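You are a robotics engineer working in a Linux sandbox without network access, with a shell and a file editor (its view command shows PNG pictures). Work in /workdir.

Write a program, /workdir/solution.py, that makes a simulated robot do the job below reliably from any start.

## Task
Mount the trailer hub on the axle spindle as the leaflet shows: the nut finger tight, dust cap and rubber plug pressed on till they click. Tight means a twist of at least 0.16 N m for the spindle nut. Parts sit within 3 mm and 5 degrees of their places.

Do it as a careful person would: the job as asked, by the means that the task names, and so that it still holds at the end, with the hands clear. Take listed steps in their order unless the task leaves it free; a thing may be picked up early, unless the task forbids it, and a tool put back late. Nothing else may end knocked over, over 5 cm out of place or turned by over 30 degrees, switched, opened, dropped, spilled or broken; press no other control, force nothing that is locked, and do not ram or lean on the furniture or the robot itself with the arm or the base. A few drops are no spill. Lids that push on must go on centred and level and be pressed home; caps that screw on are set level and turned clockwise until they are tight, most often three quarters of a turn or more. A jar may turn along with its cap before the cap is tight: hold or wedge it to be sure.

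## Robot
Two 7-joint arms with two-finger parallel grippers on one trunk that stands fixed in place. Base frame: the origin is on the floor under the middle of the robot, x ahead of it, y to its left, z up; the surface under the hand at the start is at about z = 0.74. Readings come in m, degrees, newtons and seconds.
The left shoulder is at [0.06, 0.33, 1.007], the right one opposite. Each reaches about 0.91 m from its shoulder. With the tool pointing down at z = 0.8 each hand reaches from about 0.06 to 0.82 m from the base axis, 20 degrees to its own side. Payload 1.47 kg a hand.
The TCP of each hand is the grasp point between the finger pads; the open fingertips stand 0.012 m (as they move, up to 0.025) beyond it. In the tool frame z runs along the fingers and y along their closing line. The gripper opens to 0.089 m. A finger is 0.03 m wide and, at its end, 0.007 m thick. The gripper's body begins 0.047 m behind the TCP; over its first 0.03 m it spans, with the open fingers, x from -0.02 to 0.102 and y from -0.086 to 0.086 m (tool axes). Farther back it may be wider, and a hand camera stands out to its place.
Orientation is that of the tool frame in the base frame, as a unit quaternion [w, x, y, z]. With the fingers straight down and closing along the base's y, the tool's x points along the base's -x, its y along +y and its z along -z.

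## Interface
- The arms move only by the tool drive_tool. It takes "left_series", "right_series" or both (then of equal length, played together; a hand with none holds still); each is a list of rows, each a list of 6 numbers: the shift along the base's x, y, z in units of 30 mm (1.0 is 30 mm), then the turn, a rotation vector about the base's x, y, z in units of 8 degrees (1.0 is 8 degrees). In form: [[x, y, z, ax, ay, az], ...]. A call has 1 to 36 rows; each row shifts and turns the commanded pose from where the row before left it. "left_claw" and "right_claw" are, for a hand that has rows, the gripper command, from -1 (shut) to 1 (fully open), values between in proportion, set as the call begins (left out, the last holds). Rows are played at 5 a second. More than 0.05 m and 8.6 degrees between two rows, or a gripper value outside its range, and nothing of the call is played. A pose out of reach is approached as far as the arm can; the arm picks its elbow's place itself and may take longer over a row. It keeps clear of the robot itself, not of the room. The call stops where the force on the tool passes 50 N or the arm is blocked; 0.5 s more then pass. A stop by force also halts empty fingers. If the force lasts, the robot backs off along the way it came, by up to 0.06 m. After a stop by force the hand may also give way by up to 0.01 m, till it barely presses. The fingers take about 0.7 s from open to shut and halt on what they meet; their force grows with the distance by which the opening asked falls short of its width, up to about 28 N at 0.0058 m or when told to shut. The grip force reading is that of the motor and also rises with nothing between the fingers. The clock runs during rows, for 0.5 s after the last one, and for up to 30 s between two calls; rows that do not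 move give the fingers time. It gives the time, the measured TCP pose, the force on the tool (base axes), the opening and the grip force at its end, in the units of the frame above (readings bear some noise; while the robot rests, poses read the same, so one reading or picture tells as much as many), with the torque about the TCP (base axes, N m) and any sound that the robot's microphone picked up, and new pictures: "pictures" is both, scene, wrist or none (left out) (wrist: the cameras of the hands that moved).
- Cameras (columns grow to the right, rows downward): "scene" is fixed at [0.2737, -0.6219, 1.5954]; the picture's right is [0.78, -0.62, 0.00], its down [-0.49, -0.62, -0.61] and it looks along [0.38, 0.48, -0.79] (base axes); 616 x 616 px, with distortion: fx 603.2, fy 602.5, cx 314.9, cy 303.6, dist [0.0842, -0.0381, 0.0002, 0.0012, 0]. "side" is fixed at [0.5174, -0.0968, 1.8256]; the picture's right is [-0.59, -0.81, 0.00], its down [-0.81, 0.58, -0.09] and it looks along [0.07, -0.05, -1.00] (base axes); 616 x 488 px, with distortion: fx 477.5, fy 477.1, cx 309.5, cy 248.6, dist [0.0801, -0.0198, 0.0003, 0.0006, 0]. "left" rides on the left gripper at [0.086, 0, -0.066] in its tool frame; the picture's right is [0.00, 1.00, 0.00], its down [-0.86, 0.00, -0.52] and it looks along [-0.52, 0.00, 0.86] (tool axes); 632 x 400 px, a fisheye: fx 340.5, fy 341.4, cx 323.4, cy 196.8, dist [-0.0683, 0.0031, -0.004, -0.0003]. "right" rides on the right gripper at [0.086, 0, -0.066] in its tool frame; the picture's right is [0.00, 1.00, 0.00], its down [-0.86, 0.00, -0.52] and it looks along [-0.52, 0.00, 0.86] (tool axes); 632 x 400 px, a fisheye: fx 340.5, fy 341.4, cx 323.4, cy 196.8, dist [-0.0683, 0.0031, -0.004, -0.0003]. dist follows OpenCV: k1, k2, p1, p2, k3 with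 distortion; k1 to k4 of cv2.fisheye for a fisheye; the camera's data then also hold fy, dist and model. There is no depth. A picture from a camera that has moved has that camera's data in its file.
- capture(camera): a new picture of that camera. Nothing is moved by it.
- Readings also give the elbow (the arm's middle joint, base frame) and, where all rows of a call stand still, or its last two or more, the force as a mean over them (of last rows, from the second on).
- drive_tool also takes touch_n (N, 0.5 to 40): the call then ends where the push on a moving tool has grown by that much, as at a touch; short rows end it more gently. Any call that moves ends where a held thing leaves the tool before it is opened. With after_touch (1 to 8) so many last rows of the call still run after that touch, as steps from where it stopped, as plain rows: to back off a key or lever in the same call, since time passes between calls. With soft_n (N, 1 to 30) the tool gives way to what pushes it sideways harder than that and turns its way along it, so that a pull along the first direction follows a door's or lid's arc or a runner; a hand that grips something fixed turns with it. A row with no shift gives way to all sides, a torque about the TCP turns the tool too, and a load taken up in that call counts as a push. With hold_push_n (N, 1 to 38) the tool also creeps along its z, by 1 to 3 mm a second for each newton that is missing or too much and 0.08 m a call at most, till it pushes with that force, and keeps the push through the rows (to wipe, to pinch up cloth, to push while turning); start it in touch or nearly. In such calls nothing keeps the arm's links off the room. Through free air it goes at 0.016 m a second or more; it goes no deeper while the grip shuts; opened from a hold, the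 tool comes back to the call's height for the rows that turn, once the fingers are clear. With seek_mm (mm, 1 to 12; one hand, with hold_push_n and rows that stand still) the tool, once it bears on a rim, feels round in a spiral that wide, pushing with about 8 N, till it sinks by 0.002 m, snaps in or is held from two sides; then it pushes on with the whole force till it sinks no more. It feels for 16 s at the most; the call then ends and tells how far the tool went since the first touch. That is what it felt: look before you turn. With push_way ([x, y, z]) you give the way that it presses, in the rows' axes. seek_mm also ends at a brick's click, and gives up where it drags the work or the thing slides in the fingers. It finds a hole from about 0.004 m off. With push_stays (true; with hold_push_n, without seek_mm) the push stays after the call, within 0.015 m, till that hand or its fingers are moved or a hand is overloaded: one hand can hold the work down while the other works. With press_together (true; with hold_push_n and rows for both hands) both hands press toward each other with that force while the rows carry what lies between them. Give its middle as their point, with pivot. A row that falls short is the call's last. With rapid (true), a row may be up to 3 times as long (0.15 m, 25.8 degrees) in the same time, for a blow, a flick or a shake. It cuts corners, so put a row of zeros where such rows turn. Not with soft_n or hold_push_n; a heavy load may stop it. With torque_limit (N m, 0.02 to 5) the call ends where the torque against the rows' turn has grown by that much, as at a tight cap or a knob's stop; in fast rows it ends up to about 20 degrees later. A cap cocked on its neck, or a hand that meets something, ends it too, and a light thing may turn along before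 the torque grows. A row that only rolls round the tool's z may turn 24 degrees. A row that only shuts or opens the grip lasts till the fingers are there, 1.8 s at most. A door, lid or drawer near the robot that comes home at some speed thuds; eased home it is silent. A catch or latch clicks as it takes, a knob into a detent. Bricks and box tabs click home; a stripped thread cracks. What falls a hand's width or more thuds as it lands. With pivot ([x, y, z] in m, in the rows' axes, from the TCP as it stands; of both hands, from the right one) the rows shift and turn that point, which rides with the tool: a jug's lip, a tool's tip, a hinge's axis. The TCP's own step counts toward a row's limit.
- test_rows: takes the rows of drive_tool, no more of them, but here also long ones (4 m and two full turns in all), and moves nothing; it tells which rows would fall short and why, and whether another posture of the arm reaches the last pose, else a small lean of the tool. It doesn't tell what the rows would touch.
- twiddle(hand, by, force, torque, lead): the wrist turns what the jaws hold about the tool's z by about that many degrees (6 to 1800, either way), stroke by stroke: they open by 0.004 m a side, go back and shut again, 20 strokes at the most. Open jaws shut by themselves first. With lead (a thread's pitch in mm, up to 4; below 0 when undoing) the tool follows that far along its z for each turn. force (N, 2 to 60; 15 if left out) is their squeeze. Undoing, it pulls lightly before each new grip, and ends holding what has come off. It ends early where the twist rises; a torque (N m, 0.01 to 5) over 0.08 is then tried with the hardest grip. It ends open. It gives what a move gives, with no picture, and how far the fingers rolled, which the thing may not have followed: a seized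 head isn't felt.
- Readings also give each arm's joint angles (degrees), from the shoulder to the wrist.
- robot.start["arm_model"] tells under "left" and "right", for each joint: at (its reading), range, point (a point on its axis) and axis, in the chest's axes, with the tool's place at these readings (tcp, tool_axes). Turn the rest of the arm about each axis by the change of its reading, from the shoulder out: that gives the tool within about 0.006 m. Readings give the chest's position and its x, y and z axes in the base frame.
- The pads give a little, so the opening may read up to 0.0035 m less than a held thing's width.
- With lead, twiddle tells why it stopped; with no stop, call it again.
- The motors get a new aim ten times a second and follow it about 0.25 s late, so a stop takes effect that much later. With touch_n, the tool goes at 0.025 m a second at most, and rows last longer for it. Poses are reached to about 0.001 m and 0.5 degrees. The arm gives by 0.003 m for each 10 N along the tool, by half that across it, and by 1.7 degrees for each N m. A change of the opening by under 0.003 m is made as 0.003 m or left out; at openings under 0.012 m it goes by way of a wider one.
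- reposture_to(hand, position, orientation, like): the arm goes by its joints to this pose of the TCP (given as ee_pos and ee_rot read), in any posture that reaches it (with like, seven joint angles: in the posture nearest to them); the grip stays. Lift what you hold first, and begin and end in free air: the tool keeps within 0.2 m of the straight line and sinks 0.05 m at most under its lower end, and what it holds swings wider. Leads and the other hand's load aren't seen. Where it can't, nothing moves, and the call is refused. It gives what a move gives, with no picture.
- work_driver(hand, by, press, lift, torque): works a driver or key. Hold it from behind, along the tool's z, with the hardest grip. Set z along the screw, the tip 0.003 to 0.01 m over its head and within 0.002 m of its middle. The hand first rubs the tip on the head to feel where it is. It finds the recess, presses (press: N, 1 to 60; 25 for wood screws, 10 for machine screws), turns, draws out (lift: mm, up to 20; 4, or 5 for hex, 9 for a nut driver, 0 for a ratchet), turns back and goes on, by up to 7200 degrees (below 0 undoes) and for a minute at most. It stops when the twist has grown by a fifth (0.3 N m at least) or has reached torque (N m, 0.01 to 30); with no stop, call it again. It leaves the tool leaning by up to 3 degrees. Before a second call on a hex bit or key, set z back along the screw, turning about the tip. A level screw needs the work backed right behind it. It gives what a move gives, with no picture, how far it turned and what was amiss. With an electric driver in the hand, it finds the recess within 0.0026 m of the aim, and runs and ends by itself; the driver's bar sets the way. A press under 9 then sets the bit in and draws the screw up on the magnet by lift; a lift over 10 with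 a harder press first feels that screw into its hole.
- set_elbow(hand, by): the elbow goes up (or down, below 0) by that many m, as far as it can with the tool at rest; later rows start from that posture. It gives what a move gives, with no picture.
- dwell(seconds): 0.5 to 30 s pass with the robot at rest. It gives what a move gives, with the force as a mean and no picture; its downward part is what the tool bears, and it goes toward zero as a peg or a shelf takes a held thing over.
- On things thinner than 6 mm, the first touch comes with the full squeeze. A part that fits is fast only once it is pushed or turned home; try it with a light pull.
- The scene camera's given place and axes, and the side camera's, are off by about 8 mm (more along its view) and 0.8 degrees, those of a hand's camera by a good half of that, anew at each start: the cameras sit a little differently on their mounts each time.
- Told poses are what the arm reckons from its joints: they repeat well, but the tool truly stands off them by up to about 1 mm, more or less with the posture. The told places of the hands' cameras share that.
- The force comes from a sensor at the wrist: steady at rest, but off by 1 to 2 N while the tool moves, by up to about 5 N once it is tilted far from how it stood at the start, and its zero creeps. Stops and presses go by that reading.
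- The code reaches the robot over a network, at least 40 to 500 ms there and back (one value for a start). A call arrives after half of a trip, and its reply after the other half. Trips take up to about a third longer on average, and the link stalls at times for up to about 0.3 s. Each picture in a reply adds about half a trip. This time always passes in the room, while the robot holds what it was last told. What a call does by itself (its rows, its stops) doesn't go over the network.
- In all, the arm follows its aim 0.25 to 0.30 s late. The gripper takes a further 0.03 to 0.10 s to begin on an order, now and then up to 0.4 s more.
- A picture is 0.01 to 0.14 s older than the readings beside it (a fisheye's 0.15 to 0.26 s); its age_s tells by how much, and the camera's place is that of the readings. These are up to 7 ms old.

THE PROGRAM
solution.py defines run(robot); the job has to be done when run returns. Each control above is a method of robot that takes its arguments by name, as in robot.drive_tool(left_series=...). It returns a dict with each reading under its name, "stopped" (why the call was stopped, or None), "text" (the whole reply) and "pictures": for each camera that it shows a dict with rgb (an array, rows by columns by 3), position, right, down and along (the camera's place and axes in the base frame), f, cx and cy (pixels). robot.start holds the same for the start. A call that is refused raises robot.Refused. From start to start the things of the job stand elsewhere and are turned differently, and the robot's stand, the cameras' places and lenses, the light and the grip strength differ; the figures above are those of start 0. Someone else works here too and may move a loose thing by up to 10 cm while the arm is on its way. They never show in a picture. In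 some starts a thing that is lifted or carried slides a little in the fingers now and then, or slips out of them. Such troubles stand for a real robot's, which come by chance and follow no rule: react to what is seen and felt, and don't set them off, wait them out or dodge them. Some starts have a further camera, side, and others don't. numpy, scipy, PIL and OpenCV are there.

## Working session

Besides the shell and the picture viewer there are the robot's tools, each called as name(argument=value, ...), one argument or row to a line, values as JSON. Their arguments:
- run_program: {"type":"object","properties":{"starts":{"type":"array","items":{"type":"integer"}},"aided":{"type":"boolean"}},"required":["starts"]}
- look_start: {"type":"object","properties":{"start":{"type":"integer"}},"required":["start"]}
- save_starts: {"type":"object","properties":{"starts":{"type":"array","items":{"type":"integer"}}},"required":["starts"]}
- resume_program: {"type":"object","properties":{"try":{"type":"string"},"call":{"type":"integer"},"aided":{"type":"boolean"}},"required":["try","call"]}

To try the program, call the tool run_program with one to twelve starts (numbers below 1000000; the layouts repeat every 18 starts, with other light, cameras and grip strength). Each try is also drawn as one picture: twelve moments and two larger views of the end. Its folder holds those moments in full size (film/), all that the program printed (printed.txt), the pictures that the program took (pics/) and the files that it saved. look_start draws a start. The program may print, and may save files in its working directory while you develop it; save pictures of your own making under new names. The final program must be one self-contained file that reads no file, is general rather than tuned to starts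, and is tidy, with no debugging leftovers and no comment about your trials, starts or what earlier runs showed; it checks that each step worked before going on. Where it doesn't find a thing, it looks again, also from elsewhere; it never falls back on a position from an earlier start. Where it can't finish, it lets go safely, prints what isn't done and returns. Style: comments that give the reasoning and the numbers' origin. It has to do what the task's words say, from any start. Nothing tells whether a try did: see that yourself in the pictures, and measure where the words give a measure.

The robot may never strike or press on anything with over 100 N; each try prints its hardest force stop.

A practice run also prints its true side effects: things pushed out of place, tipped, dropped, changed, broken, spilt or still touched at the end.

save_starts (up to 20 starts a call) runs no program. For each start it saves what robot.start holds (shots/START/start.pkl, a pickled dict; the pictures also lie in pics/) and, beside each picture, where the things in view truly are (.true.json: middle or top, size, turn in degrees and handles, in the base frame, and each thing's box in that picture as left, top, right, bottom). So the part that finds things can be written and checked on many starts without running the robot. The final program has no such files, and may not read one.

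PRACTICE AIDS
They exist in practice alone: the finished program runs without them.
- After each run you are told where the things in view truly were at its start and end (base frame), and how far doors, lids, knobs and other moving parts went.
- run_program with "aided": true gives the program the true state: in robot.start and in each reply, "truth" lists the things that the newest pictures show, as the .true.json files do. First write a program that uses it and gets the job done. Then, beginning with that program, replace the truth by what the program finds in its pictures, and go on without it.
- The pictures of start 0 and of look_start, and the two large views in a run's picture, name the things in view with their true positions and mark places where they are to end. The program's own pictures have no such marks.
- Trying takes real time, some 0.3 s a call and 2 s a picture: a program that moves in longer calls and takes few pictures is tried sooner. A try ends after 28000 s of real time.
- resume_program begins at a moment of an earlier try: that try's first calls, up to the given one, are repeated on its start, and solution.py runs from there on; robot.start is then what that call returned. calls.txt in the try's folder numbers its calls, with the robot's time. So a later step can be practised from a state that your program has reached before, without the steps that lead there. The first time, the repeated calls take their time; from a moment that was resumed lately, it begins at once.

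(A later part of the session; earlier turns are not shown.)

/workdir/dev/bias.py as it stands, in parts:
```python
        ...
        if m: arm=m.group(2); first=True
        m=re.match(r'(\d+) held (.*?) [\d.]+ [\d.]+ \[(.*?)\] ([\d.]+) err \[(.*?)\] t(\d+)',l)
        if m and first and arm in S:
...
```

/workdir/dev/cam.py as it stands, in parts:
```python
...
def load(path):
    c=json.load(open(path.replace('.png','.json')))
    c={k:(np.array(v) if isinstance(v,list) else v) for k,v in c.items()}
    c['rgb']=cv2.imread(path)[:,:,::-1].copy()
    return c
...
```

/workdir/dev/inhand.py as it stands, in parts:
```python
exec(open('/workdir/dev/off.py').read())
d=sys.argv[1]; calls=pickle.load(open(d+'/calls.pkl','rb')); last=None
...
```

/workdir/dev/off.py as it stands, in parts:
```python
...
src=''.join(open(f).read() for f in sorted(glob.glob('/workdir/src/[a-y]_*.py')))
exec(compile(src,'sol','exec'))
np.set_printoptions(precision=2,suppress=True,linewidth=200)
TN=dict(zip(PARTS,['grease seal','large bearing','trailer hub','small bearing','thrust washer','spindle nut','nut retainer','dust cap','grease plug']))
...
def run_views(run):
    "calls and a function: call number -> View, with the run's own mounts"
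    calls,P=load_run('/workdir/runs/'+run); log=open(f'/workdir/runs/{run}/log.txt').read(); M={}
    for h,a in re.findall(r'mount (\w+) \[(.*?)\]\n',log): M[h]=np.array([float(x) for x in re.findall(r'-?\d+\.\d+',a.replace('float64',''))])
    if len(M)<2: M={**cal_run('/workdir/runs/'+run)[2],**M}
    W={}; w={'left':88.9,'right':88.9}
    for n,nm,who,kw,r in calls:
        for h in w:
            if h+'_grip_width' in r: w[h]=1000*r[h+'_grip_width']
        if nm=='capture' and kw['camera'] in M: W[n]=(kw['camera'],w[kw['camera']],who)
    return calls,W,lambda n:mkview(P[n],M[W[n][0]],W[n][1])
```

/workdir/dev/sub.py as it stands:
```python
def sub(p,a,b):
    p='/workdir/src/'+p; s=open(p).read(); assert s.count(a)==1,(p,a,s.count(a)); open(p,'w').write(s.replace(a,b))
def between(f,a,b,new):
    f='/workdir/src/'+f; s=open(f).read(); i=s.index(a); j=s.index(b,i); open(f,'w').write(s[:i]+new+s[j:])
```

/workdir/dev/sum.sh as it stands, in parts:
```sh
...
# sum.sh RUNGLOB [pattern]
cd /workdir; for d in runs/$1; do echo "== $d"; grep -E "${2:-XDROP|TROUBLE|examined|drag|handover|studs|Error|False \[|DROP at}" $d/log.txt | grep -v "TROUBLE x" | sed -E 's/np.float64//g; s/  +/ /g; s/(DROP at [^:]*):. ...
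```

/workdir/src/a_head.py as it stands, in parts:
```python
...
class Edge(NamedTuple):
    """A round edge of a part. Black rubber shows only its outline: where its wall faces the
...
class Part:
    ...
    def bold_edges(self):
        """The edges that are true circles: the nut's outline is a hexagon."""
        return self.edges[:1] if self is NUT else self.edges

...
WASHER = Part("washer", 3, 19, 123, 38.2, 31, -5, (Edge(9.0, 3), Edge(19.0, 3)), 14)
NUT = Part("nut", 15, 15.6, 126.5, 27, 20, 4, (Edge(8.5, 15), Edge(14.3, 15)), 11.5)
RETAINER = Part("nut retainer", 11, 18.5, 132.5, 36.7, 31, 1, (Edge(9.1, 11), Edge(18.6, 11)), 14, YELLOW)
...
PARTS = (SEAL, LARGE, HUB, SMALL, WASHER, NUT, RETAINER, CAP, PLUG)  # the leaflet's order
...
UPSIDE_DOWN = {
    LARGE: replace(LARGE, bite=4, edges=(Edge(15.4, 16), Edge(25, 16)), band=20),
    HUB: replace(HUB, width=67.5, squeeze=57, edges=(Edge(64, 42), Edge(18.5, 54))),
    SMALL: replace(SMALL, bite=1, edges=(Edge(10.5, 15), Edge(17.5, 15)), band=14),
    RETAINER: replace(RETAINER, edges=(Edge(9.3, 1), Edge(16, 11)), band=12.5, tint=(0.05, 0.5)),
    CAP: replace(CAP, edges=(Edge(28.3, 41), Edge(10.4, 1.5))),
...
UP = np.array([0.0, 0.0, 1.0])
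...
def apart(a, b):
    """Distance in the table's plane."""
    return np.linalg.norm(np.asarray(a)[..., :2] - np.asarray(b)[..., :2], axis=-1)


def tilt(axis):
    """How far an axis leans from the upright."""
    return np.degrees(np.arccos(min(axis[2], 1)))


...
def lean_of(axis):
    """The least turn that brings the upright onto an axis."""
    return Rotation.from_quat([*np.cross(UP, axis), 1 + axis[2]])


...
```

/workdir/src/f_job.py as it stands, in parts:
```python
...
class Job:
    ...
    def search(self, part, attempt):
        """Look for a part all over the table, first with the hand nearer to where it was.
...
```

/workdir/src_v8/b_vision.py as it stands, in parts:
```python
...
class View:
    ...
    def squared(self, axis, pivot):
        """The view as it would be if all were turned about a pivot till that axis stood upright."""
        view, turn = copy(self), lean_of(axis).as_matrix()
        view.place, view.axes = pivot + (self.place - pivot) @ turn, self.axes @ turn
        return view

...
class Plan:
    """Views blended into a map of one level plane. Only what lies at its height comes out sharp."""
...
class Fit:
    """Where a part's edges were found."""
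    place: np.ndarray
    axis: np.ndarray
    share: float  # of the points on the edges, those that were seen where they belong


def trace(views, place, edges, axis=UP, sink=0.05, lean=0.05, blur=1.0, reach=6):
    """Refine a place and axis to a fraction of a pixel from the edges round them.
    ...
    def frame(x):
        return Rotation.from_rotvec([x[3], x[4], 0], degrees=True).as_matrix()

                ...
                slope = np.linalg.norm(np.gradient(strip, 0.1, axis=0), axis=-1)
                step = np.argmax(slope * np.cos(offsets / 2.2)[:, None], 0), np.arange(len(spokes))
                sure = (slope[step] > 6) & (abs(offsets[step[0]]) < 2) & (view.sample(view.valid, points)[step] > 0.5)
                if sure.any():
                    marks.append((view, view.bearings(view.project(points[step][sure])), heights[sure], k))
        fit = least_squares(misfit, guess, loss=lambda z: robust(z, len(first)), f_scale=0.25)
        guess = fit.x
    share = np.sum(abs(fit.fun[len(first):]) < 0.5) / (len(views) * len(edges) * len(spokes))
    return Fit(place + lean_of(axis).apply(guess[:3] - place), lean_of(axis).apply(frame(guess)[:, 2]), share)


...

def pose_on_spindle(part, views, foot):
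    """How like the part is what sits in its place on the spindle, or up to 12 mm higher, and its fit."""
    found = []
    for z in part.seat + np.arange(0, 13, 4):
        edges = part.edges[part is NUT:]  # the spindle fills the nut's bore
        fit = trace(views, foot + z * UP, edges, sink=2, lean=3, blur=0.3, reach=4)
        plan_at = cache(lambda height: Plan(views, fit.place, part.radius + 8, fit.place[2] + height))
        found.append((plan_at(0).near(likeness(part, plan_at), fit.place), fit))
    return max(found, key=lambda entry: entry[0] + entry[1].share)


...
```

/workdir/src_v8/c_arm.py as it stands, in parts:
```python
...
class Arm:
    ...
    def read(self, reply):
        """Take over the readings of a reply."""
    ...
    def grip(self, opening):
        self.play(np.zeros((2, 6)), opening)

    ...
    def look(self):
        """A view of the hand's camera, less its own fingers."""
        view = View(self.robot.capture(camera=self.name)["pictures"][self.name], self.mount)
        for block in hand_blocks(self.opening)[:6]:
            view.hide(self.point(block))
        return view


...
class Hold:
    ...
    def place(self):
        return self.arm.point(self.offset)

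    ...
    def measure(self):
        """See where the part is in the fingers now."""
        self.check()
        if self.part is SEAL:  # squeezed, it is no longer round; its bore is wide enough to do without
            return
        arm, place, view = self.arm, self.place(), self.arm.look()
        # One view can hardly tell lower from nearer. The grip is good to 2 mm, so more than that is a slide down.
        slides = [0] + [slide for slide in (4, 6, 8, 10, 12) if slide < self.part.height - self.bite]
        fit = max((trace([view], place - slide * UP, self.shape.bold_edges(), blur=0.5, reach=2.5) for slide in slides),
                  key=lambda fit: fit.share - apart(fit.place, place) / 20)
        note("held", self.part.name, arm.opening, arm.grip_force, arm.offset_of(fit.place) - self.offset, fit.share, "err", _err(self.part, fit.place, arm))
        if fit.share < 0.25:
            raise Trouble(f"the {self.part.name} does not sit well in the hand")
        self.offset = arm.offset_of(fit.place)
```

```bash
cd /workdir; sed -E 's/np.float64//g; s/  +/ /g; s/array//g' runs/052_start233/log.txt | awk '$1>=370 || $1=="END"' | grep -v -E "stray|silhouette|\] \[\]$|ease" | cut -c1-210 | head -150
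```

```text
370 INJECT [ 1.51 0.54 -0. ]
371 held nut retainer 36.00 15.20 [-1.85 1.14 0. ] 0.66 err [-1.5 1.3 1.1] t0
375 settled [ -0.05 -0.74 151. ]
377 lowered [ 0.35 0.16 139.8 ] [-0.4 -0.7 0.3]
378 held nut retainer 36.00 15.60 [ 0.04 -0.16 -0. ] 0.72 err [-0.7 2.3 0.6] t0
379 lowered [ 0.43 0.32 139.8 ] [-0.3 -0.8 0.3]
380 held nut retainer 36.00 15.30 [ 0.06 0.05 -0. ] 0.71 err [-1.5 2. 0.6] t0
 381 [play<put_on] the right tool went since the first touch: [-0.0041, -0.0009, -0.0094] / stopped in row 10 (right hand): it sank and bears again, or is held from two sides; the commanded pose is now the meas
383 lowered [ -2.97 -0.14 130.29] [-0.2 -0.8 -0.3]
389 inspect nut retainer [-0.15 1.13 -0. ] 0.34 0.77 0.38907844 err [ 1.4 -0.8 -1.1] t0
389 AGAIN
396 gripped 37.10 17.20 [-0.05 -0. 25.06]
397 INJECT [-1.6 0.01 0. ]
398 held nut retainer 37.10 17.20 [ 0.7 0.72 -0. ] 0.73 err [ 1.5 1.8 -1.1] t0
402 settled [ 0.09 0.03 151.7 ]
404 lowered [ 0.84 0.13 132.3 ] [ 0.5 -0.9 0.6]
410 inspect nut retainer [-1.01 0.23 -0.11] 0.32 0.76 0.3595341 err [-1.3 1. -1. ] t0
410 AGAIN
417 gripped 36.70 16.40 [-0.15 -0. 24.76]
418 INJECT [ 2.2 -0. -0. ]
419 held nut retainer 36.70 16.50 [ 0.43 0.66 -0. ] 0.70 err [ 0.9 1.5 -1.1] t1
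423 settled [ -0.07 -0.1 151.6 ]
425 lowered [ 0.53 0.4 138.5 ] [-0.4 -0.7 0. ]
426 held nut retainer 36.70 16.00 [-2.11 0.47 0.02] 0.63 err [-1.1 1.3 -1.1] t11
427 lowered [ -1.68 -0.17 138.4 ] [-0.2 -0.6 -0.2]
428 held nut retainer 36.70 16.10 [-0.04 -0.06 0. ] 0.63 err [-1.2 1.4 -1. ] t11
 429 [play<put_on] the right tool went since the first touch: [0.0005, -0.0005, -0.0026] / stopped in row 10 (right hand): it sank and bears again, or is held from two sides; the commanded pose is now the measu
431 lowered [ -0.99 -0.72 135.71] [-0.4 -0.5 -0.4]
432 held nut retainer 36.00 16.50 [ 1.92 -0.14 -0.02] 0.48 err [3.5 1.8 0.6] t16
432 TROUBLE the nut retainer does not go on
432 spot [ 539.5 -9.23 764.1 -150. 0. ]
437 choose nut retainer right [ 540.3 -10.05 764.96 -149.98 0. ] True [ 0. 0. 25.61] 0
442 traced [537.8 -10.55 739.34] [537.92 -11.02 740.04] 0.97 err [ 0.3 1.3 -0.5] t0
448 gripped 36.00 17.00 [-0.07 -0. 26.26]
 451 [play<move] heard: thud / stopped in row 8 (right hand): the held thing left the tool; the commanded pose is now the measured one
452 TROUBLE a part slipped out of the right hand
483 pose nut retainer [560.31 -68.15 739.34] [(False, 0.66, ([561.19, -68.99, 743.18]), 1, 0.78), (False, 0.64, ([561. , -69.04, 742.87]), 3, 0.74), (False, 0.55, ([560.89, -68.92, 743. ]), 8, 0.67)]
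483 examined nut retainer False [561.19 -68.99 744.84] 0.00 true [560. -68. 745.] t180
483 choose nut retainer right [ 561.19 -68.99 764.96 -100. 0. ] True [ 0. 0. 25.61] 0
487 traced [561.69 -70.49 739.34] [561.19 -70.24 740.17] 0.83 err [-2. 1.6 -0.7] t180
493 gripped 36.70 16.60 [-0.59 -0. 26.15]
496 held nut retainer 36.70 16.60 [-1.49 0.65 4. ] 0.53 err [-3.1 1.1 2.5] t180
498 swung right [ 452.4 -28.5 1006.4 -90.21 -89.85] [6.2, 5.8, 2.8, 136.9, 97.0, 84.1, -98.1]
499 swung left [ 450.1 96. 1003.2 270. 90. ] [-6.2, 5.3, 4.2, 138.2, 88.1, 90.9, -8.4]
502 meet [ 452. -8. 1006.] t90 [ 452.4 -28.5 1006.4] [ 451.4 14.6 1004.4]
503 handover 36.70 16.60 [ 1.3 -0.7 1.9] [-0.2 -0.4 -1.2]
508 back [448. 230. 978.] t1 [ 449.1 230.1 1001.7] [-12.1, -15.7, 23.6, 125.8, 7.1, 68.8, -6.3] [-0.2, -14.4, 13.3, 125.8, 3.7, 68.6, -3.3]
509 spot [500. 110. 764.96 150. 0. ]
514 choose nut retainer right [ 500.05 110.29 764.96 -135.27 0. ] True [ 0. 0. 25.61] 0
520 traced [499.55 108.79 739.34] [499.48 108.78 738.82] 0.90 err [-1.2 1.9 0.7] t0
526 gripped 36.70 16.60 [-0.16 -0. 25.86]
531 held nut retainer 36.70 16.70 [-2.04 1.02 4. ] 0.75 err [-3.1 1.8 2.3] t0
535 settled [ 0.16 -0.25 151.3 ]
537 lowered [ 0.46 0.16 136.8 ] [-0.2 -0.6 -0.9]
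538 held nut retainer 36.40 16.20 [-2.03 0.28 0. ] 0.57 err [-5.2 2.4 2.6] t5
539 lowered [ -0.99 -0.17 134.88] [-0.7 -1. 0.6]
545 inspect nut retainer [1.18 0.38 4.77] 21.73 0.79 -0.040823027 err [ 1.7 1. -0.9] t25
545 pose nut retainer [ 611.3 -181.25 877.64] [(False, 0.49, ([ 614.71, -176.34, 889.98]), 48, 0.4), (False, 0.29, ([ 611.56, -171.52, 893.85]), 36, 0.36)]
545 TROUBLE the nut retainer is not seen on the spindle
629 inspect nut retainer [2.34 0.65 5.03] 14.49 0.53 0.022226602 err [-1.7 0.2 -1.2] t25
629 pose nut retainer [ 611.3 -181.25 877.64] [(True, 0.28, ([ 612.16, -181.05, 879.16]), 24, 0.89), (False, 0.47, ([ 614.7 , -176.54, 890.18]), 48, 0.37), (False, 0.28, ([ 610.39, -171.35, 893.77]), 36, 0.33)]
629 cocked [ 0.86 0.21 138.01] 23.96 0.89
636 gripped 37.10 16.80 [-0.28 0. 25.26]
637 spot [ 540.24 -9.86 764.61 -150. 0. ]
649 pose nut retainer [540.4 -9.96 739.34] [(True, 0.75, ([539.71, -10.81, 742.19]), 1, 0.91), (True, 0.72, ([539.74, -10.77, 742.21]), 1, 0.92), (True, 0.46, ([539.6 , -10.73, 742.3 ]), 1, 0.93)]
649 examined nut retainer True [539.71 -10.81 744.84] 0.00 true [538. -10. 745.] t0
649 choose nut retainer right [ 539.71 -10.81 764.96 -150. 0. ] True [ 0. 0. 25.61] 0
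653 traced [538.21 -11.31 739.34] [538.63 -11.55 739.41] 0.96 err [-0.2 1.7 0.1] t0
659 gripped 37.10 15.90 [-0.29 0. 26.05]
664 held nut retainer 37.10 16.90 [ 1.99 0.8 -0.01] 0.76 err [ 2. 1.5 -1.7] t0
668 settled [ 0.2 -0.09 151.5 ]
670 lowered [ 0.6 0.11 132.6 ] [-0.5 -0.8 -0.1]
676 inspect nut retainer [-0.18 -0.12 -0.28] 0.32 0.74 0.37379098 err [ 1.6 -0.7 -0.9] t0
676 AGAIN
683 gripped 36.70 16.60 [ 0.12 0. 25.56]
684 INJECT [ 1.2 -1.2 -0. ]
685 held nut retainer 36.70 16.90 [ 1.06 1.01 -0. ] 0.68 err [ 2.3 1.9 -1.5] t0
689 settled [ -0.32 0.5 151.7 ]
691 lowered [ 0.08 0.2 132.6 ] [-0.7 -0.8 0. ]
697 inspect nut retainer [ 0.52 -0.71 -0.34] 0.96 0.71 0.3981502 err [-1.4 1.5 -0.8] t0
697 AGAIN
704 gripped 36.70 16.20 [ 0.06 0. 25.96]
705 INJECT [2.8 0. 0. ]
706 held nut retainer 36.70 16.60 [-0.37 0.95 0. ] 0.58 err [ 1.9 1. -1.3] t1
710 settled [ -0.56 -0.15 152.2 ]
712 lowered [ 0.19 -0.75 136.9 ] [-0.5 -0.6 -0.5]
713 held nut retainer 36.00 15.10 [-1.21 -0.24 4. ] 0.39 err [1.1 1.8 4.5] t19
719 inspect nut retainer [-0.37 -0.19 4.75] 18.52 0.76 0.17431003 err [-1.1 -1.4 -0.9] t20
719 pose nut retainer [ 611.3 -181.25 877.64] [(True, 0.33, ([ 610.8 , -181.5 , 878.44]), 19, 0.78), (False, 0.27, ([ 614.24, -181.63, 887.78]), 14, 0.5), (False, 0.43, ([ 614.33, -186.87, 892.07]), 48, 0.34)]
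719 cocked [ -0.51 -0.25 137.3 ] 19.31 0.78
726 gripped 36.40 17.30 [-0.72 0. 25.29]
727 spot [ 540.62 -9.64 764.64 -150. 0. ]
739 pose nut retainer [542.16 -8.27 739.34] [(True, 0.75, ([542.75, -9.11, 742.23]), 1, 0.97), (True, 0.72, ([542.77, -9.05, 742.22]), 1, 0.96), (True, 0.51, ([542.63, -9.06, 742.3 ]), 1, 0.94)]
739 examined nut retainer True [542.75 -9.11 744.84] 0.00 true [541. -8. 745.] t0
739 choose nut retainer right [ 542.75 -9.11 764.96 -150. 0. ] True [ 0. 0. 25.61] 0
743 traced [541.25 -9.61 739.34] [541.91 -9.78 739.73] 0.90 err [-0.1 2. -0.2] t0
749 gripped 36.00 16.40 [ 0.48 0. 26.25]
754 held nut retainer 36.00 17.00 [ 0.79 0.95 -0. ] 0.73 err [ 0.9 2.3 -0.8] t0
758 settled [ -0.2 -0.06 151. ]
760 lowered [ 0.2 0.14 132.6 ] [-0.4 -0.9 0.1]
766 inspect nut retainer [ 0.01 0.34 -0.22] 0.45 0.70 0.37579155 err [ 1.2 -1. -0.9] t0
766 AGAIN
773 gripped 36.70 16.40 [ 0.06 -0. 25.66]
774 INJECT [-2.4 0. -0. ]
775 held nut retainer 36.70 15.90 [0.84 0.88 0. ] 0.67 err [ 1.9 1.4 -1.2] t1
779 settled [ 0.19 0.12 152. ]
781 lowered [ 0.64 -0.69 138.1 ] [ 0.5 -1.5 0.2]
782 held nut retainer 36.70 16.10 [-1.24 -0.79 3.99] 0.38 err [0.3 1.1 3.3] t15
788 inspect nut retainer [ 0.25 -0.21 5.27] 19.64 0.88 0.069120556 err [-2.3 3. -1.4] t20
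788 pose nut retainer [ 611.3 -181.25 877.64] [(True, 0.28, ([ 611.72, -181.37, 879.04]), 21, 0.92), (False, 0.5, ([ 608.48, -178.64, 889.43]), 48, 0.33)]
788 cocked [ 0.41 -0.12 137.89] 20.55 0.92
795 gripped 36.40 16.20 [ 0.27 0. 25.15]
796 spot [ 539.77 -10.13 764.49 -150. 0. ]
808 pose nut retainer [539.22 -12.01 739.34] [(True, 0.74, ([538.64, -12.05, 742.09]), 1, 0.94), (True, 0.71, ([538.7 , -12.03, 742.08]), 1, 0.96), (True, 0.48, ([538.58, -12.03, 742.11]), 0, 0.96)]
808 examined nut retainer True [538.64 -12.05 744.84] 0.00 true [537. -11. 745.] t0
808 choose nut retainer right [ 538.64 -12.05 764.96 -150. 0. ] True [ 0. 0. 25.61] 0
812 traced [538.14 -12.55 739.34] [538.14 -12.63 740.22] 0.87 err [ 0.2 2. -0.7] t0
818 gripped 36.00 16.50 [-0.39 0. 26.26]
823 held nut retainer 36.00 16.10 [1.16 0.78 0.01] 0.73 err [ 0.7 2. -0.4] t0
827 settled [ 0.34 0.05 151.8 ]
829 lowered [ -0.26 -0.05 132.8 ] [-0.4 -1.1 0.1]
835 inspect nut retainer [-0.38 -0.1 -0.13] 0.49 0.74 0.35472336 err [ 1.6 -0.5 -1. ] t0
835 choose dust cap right [ 513.5 -657.5 779.49 -220. 0. ] True [ 0. 0. 40.14] 0
839 traced [ 513. -658. 739.34] [ 512.37 -658. 738.66] 0.83 err [0.2 1.2 0.8] t0
845 gripped 56.50 17.30 [ 0.02 -0. 40.16]
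850 held dust cap 56.20 16.20 [-3.39 0.69 4. ] 0.69 err [-2.8 1.4 2.4] t0
854 settled [ -0.5 0.03 151.71]
855 lowered [ 0.49 0.54 115.8 ] [-0.5 -1. 0.3]
861 inspect dust cap [2.42 1.96 2.03] 6.61 0.75 0.09099891 err [ 1.4 1.5 -0.7] t8
861 pose dust cap [ 611.3 -181.25 862.14] [(True, 0.3, ([ 612.41, -179.46, 860.17]), 7, 0.74)]
861 TROUBLE the dust cap is not seen on the spindle
933 inspect dust cap [ 2.31 -0.22 2.16] 8.07 0.80 0.0490933 err [-3.4 -2.2 -0.8] t8
933 pose dust cap [ 611.3 -181.25 862.14] [(True, 0.29, ([ 612.05, -179.77, 860.09]), 8, 0.76)]
933 TROUBLE the dust cap is not seen on the spindle
993 inspect dust cap [3.12 1.23 1.98] 6.12 0.75 0.11691981 err [ 2.2 1. -0.6] t8
993 pose dust cap [ 611.3 -181.25 862.14] [(True, 0.28, ([ 612.81, -179.23, 859.99]), 7, 0.72)]
993 TROUBLE the dust cap is not seen on the spindle
1072 inspect dust cap [3.4 0.77 1.91] 5.81 0.73 0.14156885 err [ 2.8 0.9 -0.6] t8
1072 pose dust cap [ 611.3 -181.25 862.14] [(True, 0.26, ([ 612.11, -179.61, 859.97]), 7, 0.74)]
1072 TROUBLE the dust cap is not seen on the spindle
1132 inspect dust cap [1.68 0.93 1.48] 7.83 0.68 0.07091158 err [-2.2 -2.5 -0.1] t8
1132 pose dust cap [ 611.3 -181.25 862.14] [(True, 0.3, ([ 612.79, -179.53, 860.18]), 7, 0.72)]
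1132 TROUBLE the dust cap is not seen on the spindle
1213 inspect dust cap [3.11 0.99 2.06] 6.38 0.75 0.10135139 err [ 2.5 1.1 -0.7] t8
1213 pose dust cap [ 611.3 -181.25 862.14] [(True, 0.28, ([ 612.52, -181.41, 860.24]), 8, 0.75)]
1213 cocked [ 1.22 -0.16 119.1 ] 8.21 0.75
1220 gripped 56.20 17.00 [ 0.3 0. 40.26]
1221 spot [ 539.74 -10.15 779.61 -150. 0. ]
1233 pose dust cap [536.09 -10.12 739.34] [(True, 0.78, ([537.23, -10.24, 741.77]), 1, 0.97), (True, 0.64, ([537.48, -10.23, 741.88]), 1, 0.96), (True, 0.34, ([536.41, -10.28, 741.99]), 1, 0.96)]
1233 examined dust cap True [537.23 -10.24 759.84] 0.00 true [535. -10. 760.] t0
```

```bash
cd /workdir; cat > /tmp/t5.py <<'E'
def note(*a): pass
exec(open('/workdir/dev/off.py').read().replace("exec(compile(src,","src=src.replace('    share = np.sum(abs(fit.fun','    RAD[:] = guess[5:]\\n    share = np.sum(abs(fit.fun'); RAD=[]\nexec(compile(src,"))
run=sys.argv[1]; log=open(f'/workdir/runs/{run}/log.txt').read()
calls,W,get=run_views(run); C={c[0]:c for c in calls}
sp={h:np.array(a.split(),float) for h,a in re.findall(r'spindle (\w+) \[.*?\] \[(.*?)\]',log)}
out=[]
for n,name,off,sh,err,t in re.findall(r'(\d+) held (.*?) [\d.]+ [\d.]+ \[(.*?)\] ([\d.]+) err \[(.*?)\] t(\d+)',log):
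    n=int(n); part=[p for p in PARTS if p.name==name][0]; v=get(n); arm=W[n][0]
    if 5<int(t)<175: continue
    shape=part if int(t)<90 else UPSIDE_DOWN.get(part,part)
    tr=[x for x in C[n][4]['truth'] if x['name']==TN[part]][0]; c=1000*np.array(tr['centre'])-part.height/2*UP
    c[2]+=sp[arm][2]-740 if arm in sp else 0
    f=trace([v],c,shape.bold_edges(),blur=0.5,reach=3.5)
    out.append(dict(run=run,n=n,name=name,up=shape is part,rad=np.array(RAD),nom=np.array([e.radius for e in shape.bold_edges()]),h=np.array([v.place[2]-c[2]-e.height for e in shape.bold_edges()]),share=f.share,off=np.array(off.split(),float),err=np.array(err.split(),float),c=f.place,dz=sp[arm][2]-740 if arm in sp else 0))
pickle.dump(out,open(f'/tmp/rad_{run}.pkl','wb'))
E
ls runs | grep -E '^04[45679]_' | OMP_NUM_THREADS=1 timeout 570 xargs -P 2 -n 1 python3 /tmp/t5.py 2>&1 | grep -v -E "^(left|right) " | tail -5
cat > /tmp/t6.py <<'E'
import pickle,glob,numpy as np
np.set_printoptions(precision=2,suppress=True,linewidth=200)
D=[d for f in sorted(glob.glob('/tmp/rad_*.pkl')) for d in pickle.load(open(f,'rb'))]
for name,up in sorted(set((d['name'],d['up']) for d in D)):
    S=[d for d in D if d['name']==name and d['up']==up]; r=np.array([d['rad']-d['nom'] for d in S])
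    z=np.array([(d['rad'].sum()/d['nom'].sum()-1)*d['h'].mean() for d in S]); ze=np.array([(d['rad']/d['nom']-1)*d['h'] for d in S])
    print('%-14s'%name,up,len(S),'dr',r.mean(0),r.std(0),'z by sum %.2f +- %.2f'%(z.mean(),z.std()),'range',z.min().round(1),z.max().round(1),'by edge',ze.mean(0),ze.std(0))
print()
for d in D:
    if d['off'][2]>1 or abs(d['err'][2]+d['dz'])>1.8: print(d['run'],d['n'],d['name'],d['off'],'err',d['err'],'true slide %.1f'%(d['off'][2]-d['err'][2]-d['dz']))
E
python3 /tmp/t6.py
```

```text
dust cap       True 31 dr [0.43 0.2 ] [0.13 0.35] z by sum 1.10 +- 0.62 range -0.5 1.9 by edge [2.69 0.48] [0.87 0.82]
hub            True 44 dr [0.36 0.19] [0.54 0.29] z by sum 0.49 +- 0.70 range -1.0 1.7 by edge [0.54 0.5 ] [0.79 0.73]
large bearing  True 36 dr [ 0.45 -0.71] [0.15 0.2 ] z by sum -0.50 +- 0.68 range -1.8 1.0 by edge [ 2.27 -2.39] [0.78 0.7 ]
nut            True 43 dr [0.66] [0.11] z by sum 6.24 +- 1.22 range 3.0 8.7 by edge [6.24] [1.22]
nut retainer   False 1 dr [-0.28  0.39] [0. 0.] z by sum 0.36 +- 0.00 range 0.4 0.4 by edge [-2.57  1.86] [0. 0.]
nut retainer   True 36 dr [ 0.56 -0.41] [0.08 0.16] z by sum 0.44 +- 0.63 range -1.0 1.7 by edge [ 4.91 -1.75] [0.76 0.73]
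rubber plug    True 31 dr [0.02] [0.12] z by sum 0.08 +- 0.63 range -1.6 1.2 by edge [0.08] [0.63]
small bearing  False 5 dr [0.46 0.5 ] [0.06 0.15] z by sum 2.59 +- 0.61 range 1.9 3.6 by edge [3.31 2.16] [0.51 0.7 ]
small bearing  True 36 dr [ 0.33 -0.22] [0.1  0.25] z by sum 0.30 +- 0.77 range -1.5 2.5 by edge [ 2.49 -0.77] [0.77 0.91]
washer         True 34 dr [ 0.34 -0.4 ] [0.07 0.14] z by sum -0.18 +- 0.59 range -1.5 1.1 by edge [ 3.19 -1.77] [0.7  0.61]

044_start147 441 small bearing [-0.9  -0.13  0.  ] err [ 0.7  0.9 -1.5] true slide 2.1
045_start206 105 large bearing [-1.77 -0.16  5.78] err [-0.8  0.3  1.1] true slide 4.6
045_start209 142 hub [-2.02  0.26  3.99] err [-1.9  0.   0.7] true slide 3.5
045_start210 200 washer [-0.44  0.62  4.  ] err [-2.6  1.1  1.8] true slide 2.8
045_start210 228 nut [0.64 0.27 4.  ] err [-1.5  0.3  0.8] true slide 3.8
045_start210 372 rubber plug [0.75 0.87 4.  ] err [-0.9  0.9  0.3] true slide 4.3
045_start212 163 hub [ 0.61 -0.35  0.01] err [ 1.8 -0.  -2.6] true slide 2.7
045_start212 169 hub [-0.5   0.71  6.01] err [ 1.5 -0.2 -1.3] true slide 7.4
045_start213 183 hub [0.55 0.6  4.  ] err [ 0.7  0.5 -0.1] true slide 4.4
046_start219 209 large bearing [0.12 0.01 4.  ] err [ 0.8  0.2 -0.5] true slide 4.6
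046_start246 144 hub [-2.07 -0.37  4.  ] err [-2.7 -0.5  0.9] true slide 3.0
047_start223 133 hub [-2.13  0.06  3.69] err [-2.7 -0.6  0.1] true slide 4.1
047_start224 105 large bearing [-0.67  0.49  3.94] err [-0.5  0.2  0.1] true slide 3.8
047_start225 141 hub [ 1.71 -0.16  0.  ] err [ 1.5 -0.3 -1.7] true slide 2.3
047_start225 147 hub [-0.36  0.19  0.01] err [ 1.5  0.2 -1.7] true slide 2.3
047_start225 149 hub [0.01 0.09 0.01] err [ 2.4  0.5 -1.7] true slide 2.3
047_start227 157 large bearing [-0.93  0.2   5.99] err [-0.   0.1 -0. ] true slide 5.7
047_start227 223 hub [-0.19  0.    4.01] err [ 1.3  0.6 -1.1] true slide 4.9
049_start230 110 large bearing [-1.74  0.62  3.99] err [-1.8  0.6  3.6] true slide 0.4
049_start230 141 hub [ 2.01 -0.25  0.01] err [ 2.9 -0.1 -1.8] true slide 2.2
049_start230 147 hub [-0.27  0.18  0.01] err [ 2.5  0.2 -1.9] true slide 2.3
049_start232 116 large bearing [0.51 1.7  4.  ] err [-0.8  2.3  0.2] true slide 3.9
049_start233 176 washer [-0.51  1.3  -0.01] err [-1.1  1.9  0.8] true slide -1.9
049_start233 279 nut [ 0.47 -0.08  0.  ] err [-0.2  2.   0.8] true slide -1.9
049_start233 281 nut [-0.21  0.06 -0.  ] err [-0.6  1.8  0.9] true slide -2.0
049_start233 371 nut retainer [-1.42  1.07  0.  ] err [-1.   1.3  1.1] true slide -2.2
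049_start234 160 hub [-0.63  0.09  3.96] err [ 0.4 -0.1 -0.3] true slide 4.2
```

```bash
cd /workdir; cat > /tmp/e.py <<'E'
import sys; sys.path.insert(0,'dev')
from sub import *
sub('b_vision.py','''    share: float  # of the points on the edges, those that were seen where they belong
''','''    share: float  # of the points on the edges, those that were seen where they belong
    size: float = 1.0  # how large the edges seem, against their true radii
''')
sub('b_vision.py','''    return Fit(place + lean_of(axis).apply(guess[:3] - place), lean_of(axis).apply(frame(guess)[:, 2]), share)
''','''    return Fit(place + lean_of(axis).apply(guess[:3] - place), lean_of(axis).apply(frame(guess)[:, 2]), share,
               guess[5:].sum() / first[5:].sum())
''')
sub('b_vision.py','''def pose_on_spindle(part, views, foot):
''','''def place_in_hand(view, shape, gripped):
    """The fit of a held part, which may have slid down from where it was gripped.

    One view can hardly tell lower from nearer. Two cues do, each good to about 1 mm:
    how large the part seems, and how far along the line of sight it is under the grip.
    """
    edges = shape.bold_edges()
    fit = max((trace([view], gripped - slide * UP, edges, blur=0.5, reach=2.5) for slide in range(0, 13, 4)),
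              key=lambda fit: fit.share - apart(fit.place, gripped) / 20)
    eye = view.place - UP * np.mean([edge.height for edge in edges])
    sight = fit.place - eye
    along = (1 / fit.size + apart(gripped, eye) / apart(fit.place, eye)) / 2
    if gripped[2] - (eye + along * sight)[2] < 1.5:  # no more than the cues' doubt
        along = (gripped[2] - eye[2]) / sight[2]
    return trace([view], eye + along * sight, edges, blur=0.5, reach=2.5)


def pose_on_spindle(part, views, foot):
''')
sub('b_vision.py','''        plan_at = cache(lambda height: Plan(views, fit.place, part.radius + 8, fit.place[2] + height))
''','''        squared = [view.squared(fit.axis, fit.place) for view in views] if tilt(fit.axis) > 4 else views
        plan_at = cache(lambda height: Plan(squared, fit.place, part.radius + 8, fit.place[2] + height))
''')
between('c_arm.py','        arm, place, view = self.arm, self.place(), self.arm.look()','        note("held"','''        arm = self.arm
        fit = place_in_hand(arm.look(), self.shape, self.place())
''')
sub('a_head.py','(Edge(8.5, 15), Edge(14.3, 15))','(Edge(9.1, 15), Edge(14.3, 15))')
E
python3 /tmp/e.py; sed -n '/def measure/,$p' src/c_arm.py; cat > /tmp/t7.py <<'E'
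def note(*a): pass
exec(open('/workdir/dev/off.py').read())
run=sys.argv[1]; log=open(f'/workdir/runs/{run}/log.txt').read()
calls,W,get=run_views(run); C={c[0]:c for c in calls}
sp={h:np.array(a.split(),float) for h,a in re.findall(r'spindle (\w+) \[.*?\] \[(.*?)\]',log)}
tb=float(re.search(r'spindle \w+ \[(.*?)\]',log).group(1).split()[2])
T={t['name']:t['centre'] for x in calls if x[1]=='capture' for t in x[4].get('truth',[])}
t0=np.r_[1000*np.mean([T[k] for k in ('large bearing','grease seal')],0)[:2],740]
out=[]; first=False
for l in log.split('\n'):
    if ' gripped ' in l: first=True
    m=re.match(r'(\d+) held (.*?) [\d.]+ [\d.]+ \[(.*?)\] ([\d.]+) err \[(.*?)\] t(\d+)',l)
    if not m or not first: continue
    first=False; n,name,off,sh,err,t=m.groups(); n=int(n); part=[p for p in PARTS if p.name==name][0]; v=get(n); arm=W[n][0]
    if 5<int(t)<175 or arm not in sp or T['grease seal'][2]<0.78: continue
    shape=part if int(t)<90 else UPSIDE_DOWN.get(part,part)
    A=Rotation.from_quat(np.roll(C[n-1][4][arm+'_ee_rot'],-1)); off=np.array(off.split(),float); err=np.array(err.split(),float)
    v.place=v.place+A.apply((0.27,0,0))
    c=1000*np.array([x for x in C[n][4]['truth'] if x['name']==TN[part]][0]['centre'])-part.height/2*UP
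    g=c+A.apply(err-off)+(sp[arm][2]-tb)*UP
    f=place_in_hand(v,shape,g); ref=c+sp[arm]-t0
    out.append(dict(run=run,n=n,name=name,up=shape is part,old=A.inv().apply(c+A.apply(err)-ref),new=A.inv().apply(f.place-ref),slide=g[2]-f.place[2],true=g[2]-ref[2],share=f.share,oshare=float(sh)))
pickle.dump(out,open(f'/tmp/pih_{run}.pkl','wb'))
E
rm -f /tmp/pih_*; ls runs | grep -E '^04[45679]_' | OMP_NUM_THREADS=1 timeout 570 xargs -P 2 -n 1 python3 /tmp/t7.py 2>&1 | grep -v -E "^(left|right) " | tail -5
cat > /tmp/t8.py <<'E'
import pickle,glob,numpy as np
np.set_printoptions(precision=2,suppress=True,linewidth=200)
D=[d for f in sorted(glob.glob('/tmp/pih_*.pkl')) for d in pickle.load(open(f,'rb'))]
for name,up in sorted(set((d['name'],d['up']) for d in D)):
    S=[d for d in D if d['name']==name and d['up']==up]; o=np.array([d['old'] for d in S]); n=np.array([d['new'] for d in S])
    print('%-14s'%name,up,len(S),'old',o.mean(0),o.std(0),'new',n.mean(0),n.std(0),'min share',round(min(d['share'] for d in S),2))
for d in D:
    if d['slide']>1 or d['true']>1.5 or abs(d['new'][0])>1.3: print(d['run'],d['n'],d['name'],'slide %.1f true %.1f'%(d['slide'],d['true']),'old',d['old'],'new',d['new'])
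E
python3 /tmp/t8.py
```

```text
    def measure(self):
        """See where the part is in the fingers now."""
        self.check()
        if self.part is SEAL:  # squeezed, it is no longer round; its bore is wide enough to do without
            return
        arm = self.arm
        fit = place_in_hand(arm.look(), self.shape, self.place())
        note("held", self.part.name, arm.opening, arm.grip_force, arm.offset_of(fit.place) - self.offset, fit.share, "err", _err(self.part, fit.place, arm))
        if fit.share < 0.25:
            raise Trouble(f"the {self.part.name} does not sit well in the hand")
        self.offset = arm.offset_of(fit.place)


dust cap       True 31 old [-0.22 -0.06  0.03] [0.59 0.37 0.55] new [ 0.13 -0.06 -0.06] [0.52 0.37 0.44] min share 0.42
hub            True 36 old [-0.08 -0.03 -0.24] [1.04 0.49 0.88] new [ 0.32 -0.02 -0.32] [0.74 0.48 0.7 ] min share 0.52
large bearing  True 36 old [-0.32 -0.08  0.08] [0.69 0.35 0.86] new [-0.01 -0.07  0.05] [0.54 0.35 0.57] min share 0.75
nut            True 32 old [-0.41 -0.1   0.15] [0.63 0.38 0.61] new [ 0.03 -0.1   0.01] [0.52 0.37 0.39] min share 0.83
nut retainer   False 1 old [ 0.28 -0.17 -0.56] [0. 0. 0.] new [ 0.38 -0.2  -0.42] [0. 0. 0.] min share 0.57
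nut retainer   True 32 old [-0.45 -0.03  0.12] [0.62 0.37 0.65] new [-0.01 -0.02 -0.03] [0.41 0.38 0.39] min share 0.66
rubber plug    True 31 old [0.14 0.06 0.19] [0.56 0.4  0.52] new [0.38 0.06 0.22] [0.54 0.39 0.48] min share 0.5
small bearing  False 5 old [-0.05 -0.07 -0.48] [0.78 0.4  0.72] new [-0.04 -0.07 -0.26] [0.83 0.43 0.71] min share 0.75
small bearing  True 33 old [-0.29  0.17  0.15] [0.72 0.37 0.82] new [0.12 0.18 0.03] [0.47 0.38 0.55] min share 0.52
washer         True 34 old [-0.4   0.09  0.32] [0.64 0.38 0.68] new [0.08 0.1  0.13] [0.55 0.39 0.35] min share 0.58
044_start149 248 small bearing slide -0.0 true 1.6 old [ 1.48 -0.07 -1.75] new [ 1.57 -0.04 -1.61]
045_start206 105 large bearing slide 4.9 true 4.7 old [-1.05 -0.36  1.18] new [ 0.28 -0.33  0.26]
045_start206 178 small bearing slide -0.0 true 0.9 old [ 1.3   0.53 -1.06] new [ 1.31  0.44 -0.88]
045_start209 142 hub slide 2.6 true 3.5 old [-0.98 -0.17  0.44] new [ 1.46 -0.07 -0.93]
045_start209 338 rubber plug slide -0.0 true 0.0 old [ 1.75  0.57 -0.36] new [ 1.67  0.45 -0.05]
045_start210 200 washer slide 2.9 true 2.5 old [-1.48 -0.1   1.24] new [-0.37 -0.06  0.42]
045_start210 228 nut slide 3.5 true 3.5 old [-0.38 -0.9   0.24] new [ 0.23 -0.88 -0.04]
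045_start210 372 rubber plug slide 4.5 true 4.0 old [ 0.21 -0.31 -0.26] new [-0.23 -0.4   0.52]
045_start212 163 hub slide 0.0 true 3.0 old [ 1.43  0.22 -2.66] new [ 2.19  0.2  -3.01]
045_start213 183 hub slide 4.7 true 4.5 old [ 0.22  0.42 -0.36] new [-0.16  0.45  0.13]
045_start215 332 rubber plug slide 1.9 true 0.3 old [ 0.36 -0.06 -0.26] new [-1.11 -0.15  1.56]
046_start217 285 dust cap slide 0.0 true 0.6 old [-0.32 -0.55  0.44] new [ 1.34 -0.48 -0.6 ]
046_start219 209 large bearing slide 5.3 true 4.7 old [ 0.41 -0.15 -0.56] new [-0.49 -0.06  0.54]
046_start246 144 hub slide 2.8 true 3.2 old [-1.69 -0.46  1.04] new [ 0.34 -0.48 -0.42]
047_start223 133 hub slide 2.2 true 3.4 old [-0.82  0.16 -0.03] new [ 0.57  0.12 -1.07]
047_start224 105 large bearing slide 4.2 true 3.8 old [-0.57  0.17  0.1 ] new [-0.53  0.21  0.28]
047_start225 141 hub slide 0.0 true 1.9 old [ 1.45 -1.4  -2.26] new [ 1.   -1.47 -1.88]
047_start226 203 washer slide 0.0 true 0.5 old [ 0.58 -0.2  -0.06] new [ 1.39 -0.14 -0.48]
047_start227 157 large bearing slide 6.6 true 6.0 old [0.11 0.01 0.24] new [-0.04  0.01  0.6 ]
047_start227 223 hub slide 4.7 true 5.1 old [ 1.43  0.55 -0.86] new [ 1.17  0.48 -0.42]
049_start222 140 hub slide 0.0 true 0.5 old [ 1.35 -0.46 -0.66] new [ 1.51 -0.44 -0.55]
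049_start230 110 large bearing slide 3.1 true 1.0 old [-2.98  0.35  3.54] new [-1.1   0.33  2.05]
049_start230 141 hub slide 1.7 true 2.4 old [ 2.69 -0.27 -2.16] new [ 1.06 -0.15 -0.69]
049_start232 116 large bearing slide 4.7 true 3.8 old [-0.39  0.33  0.14] new [-0.91  0.35  0.86]
049_start233 95 large bearing slide 2.0 true 0.6 old [-1.5  -0.12  1.24] new [-1.53 -0.09  1.48]
049_start233 149 small bearing slide 1.6 true 0.1 old [-1.3   0.58  1.64] new [-0.67  0.61  1.4 ]
049_start234 160 hub slide 4.5 true 4.5 old [ 0.55 -0.06 -0.23] new [ 0.41 -0.01  0.09]
```

```bash
cd /workdir; ls; ls src dev; ls runs | tail -20; wc -l src/*.py; cat dev/build.sh; df -h /workdir | tail -1
```

```text
__pycache__
dev
pics
runs
shots
solution.py
src
src_v1
src_v2
src_v3
src_v4
src_v5
src_v6
src_v7
src_v8
start0
v
dev:
ba.py
ba2.py
base.py
bias.py
build.sh
cal.pkl
cal0_right.npy
cam.py
catches.py
exp_catch.py
exp_drop.py
exp_drop2.py
exp_hub.py
exp_seal.py
exp_turn.py
exp_washer.py
final_v6.py
final_v8.py
hubs.py
inhand.py
m1.py
m2.py
m3.py
mkexp.sh
mkposes.py
mont.py
off.py
poses
pr.sh
replay.py
slides.py
slips.py
sub.py
sum.sh
tposes.py
track.py
tsil.py
tstray.py

src:
a_head.py
b_vision.py
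c_arm.py
d_bench.py
e_plan.py
f_job.py
z_dev.py
046_start246
047_start220
047_start221
047_start222
047_start223
047_start224
047_start225
047_start226
047_start227
048_start222
049_start222
049_start229
049_start230
049_start231
049_start232
049_start233
049_start234
049_start235
051_start233
052_start233
  180 src/a_head.py
  346 src/b_vision.py
  218 src/c_arm.py
  305 src/d_bench.py
  191 src/e_plan.py
  539 src/f_job.py
   50 src/z_dev.py
 1829 total
#!/bin/bash
cd /workdir; if [ "$1" = final ]; then cat src/[a-y]_*.py | grep -v '^ *note(' > solution.py; else cat src/[a-z]_*.py > solution.py; fi; python3 -m py_compile solution.py && wc -l solution.py
/dev/vda        252G  4.0G   78G   5% /
```

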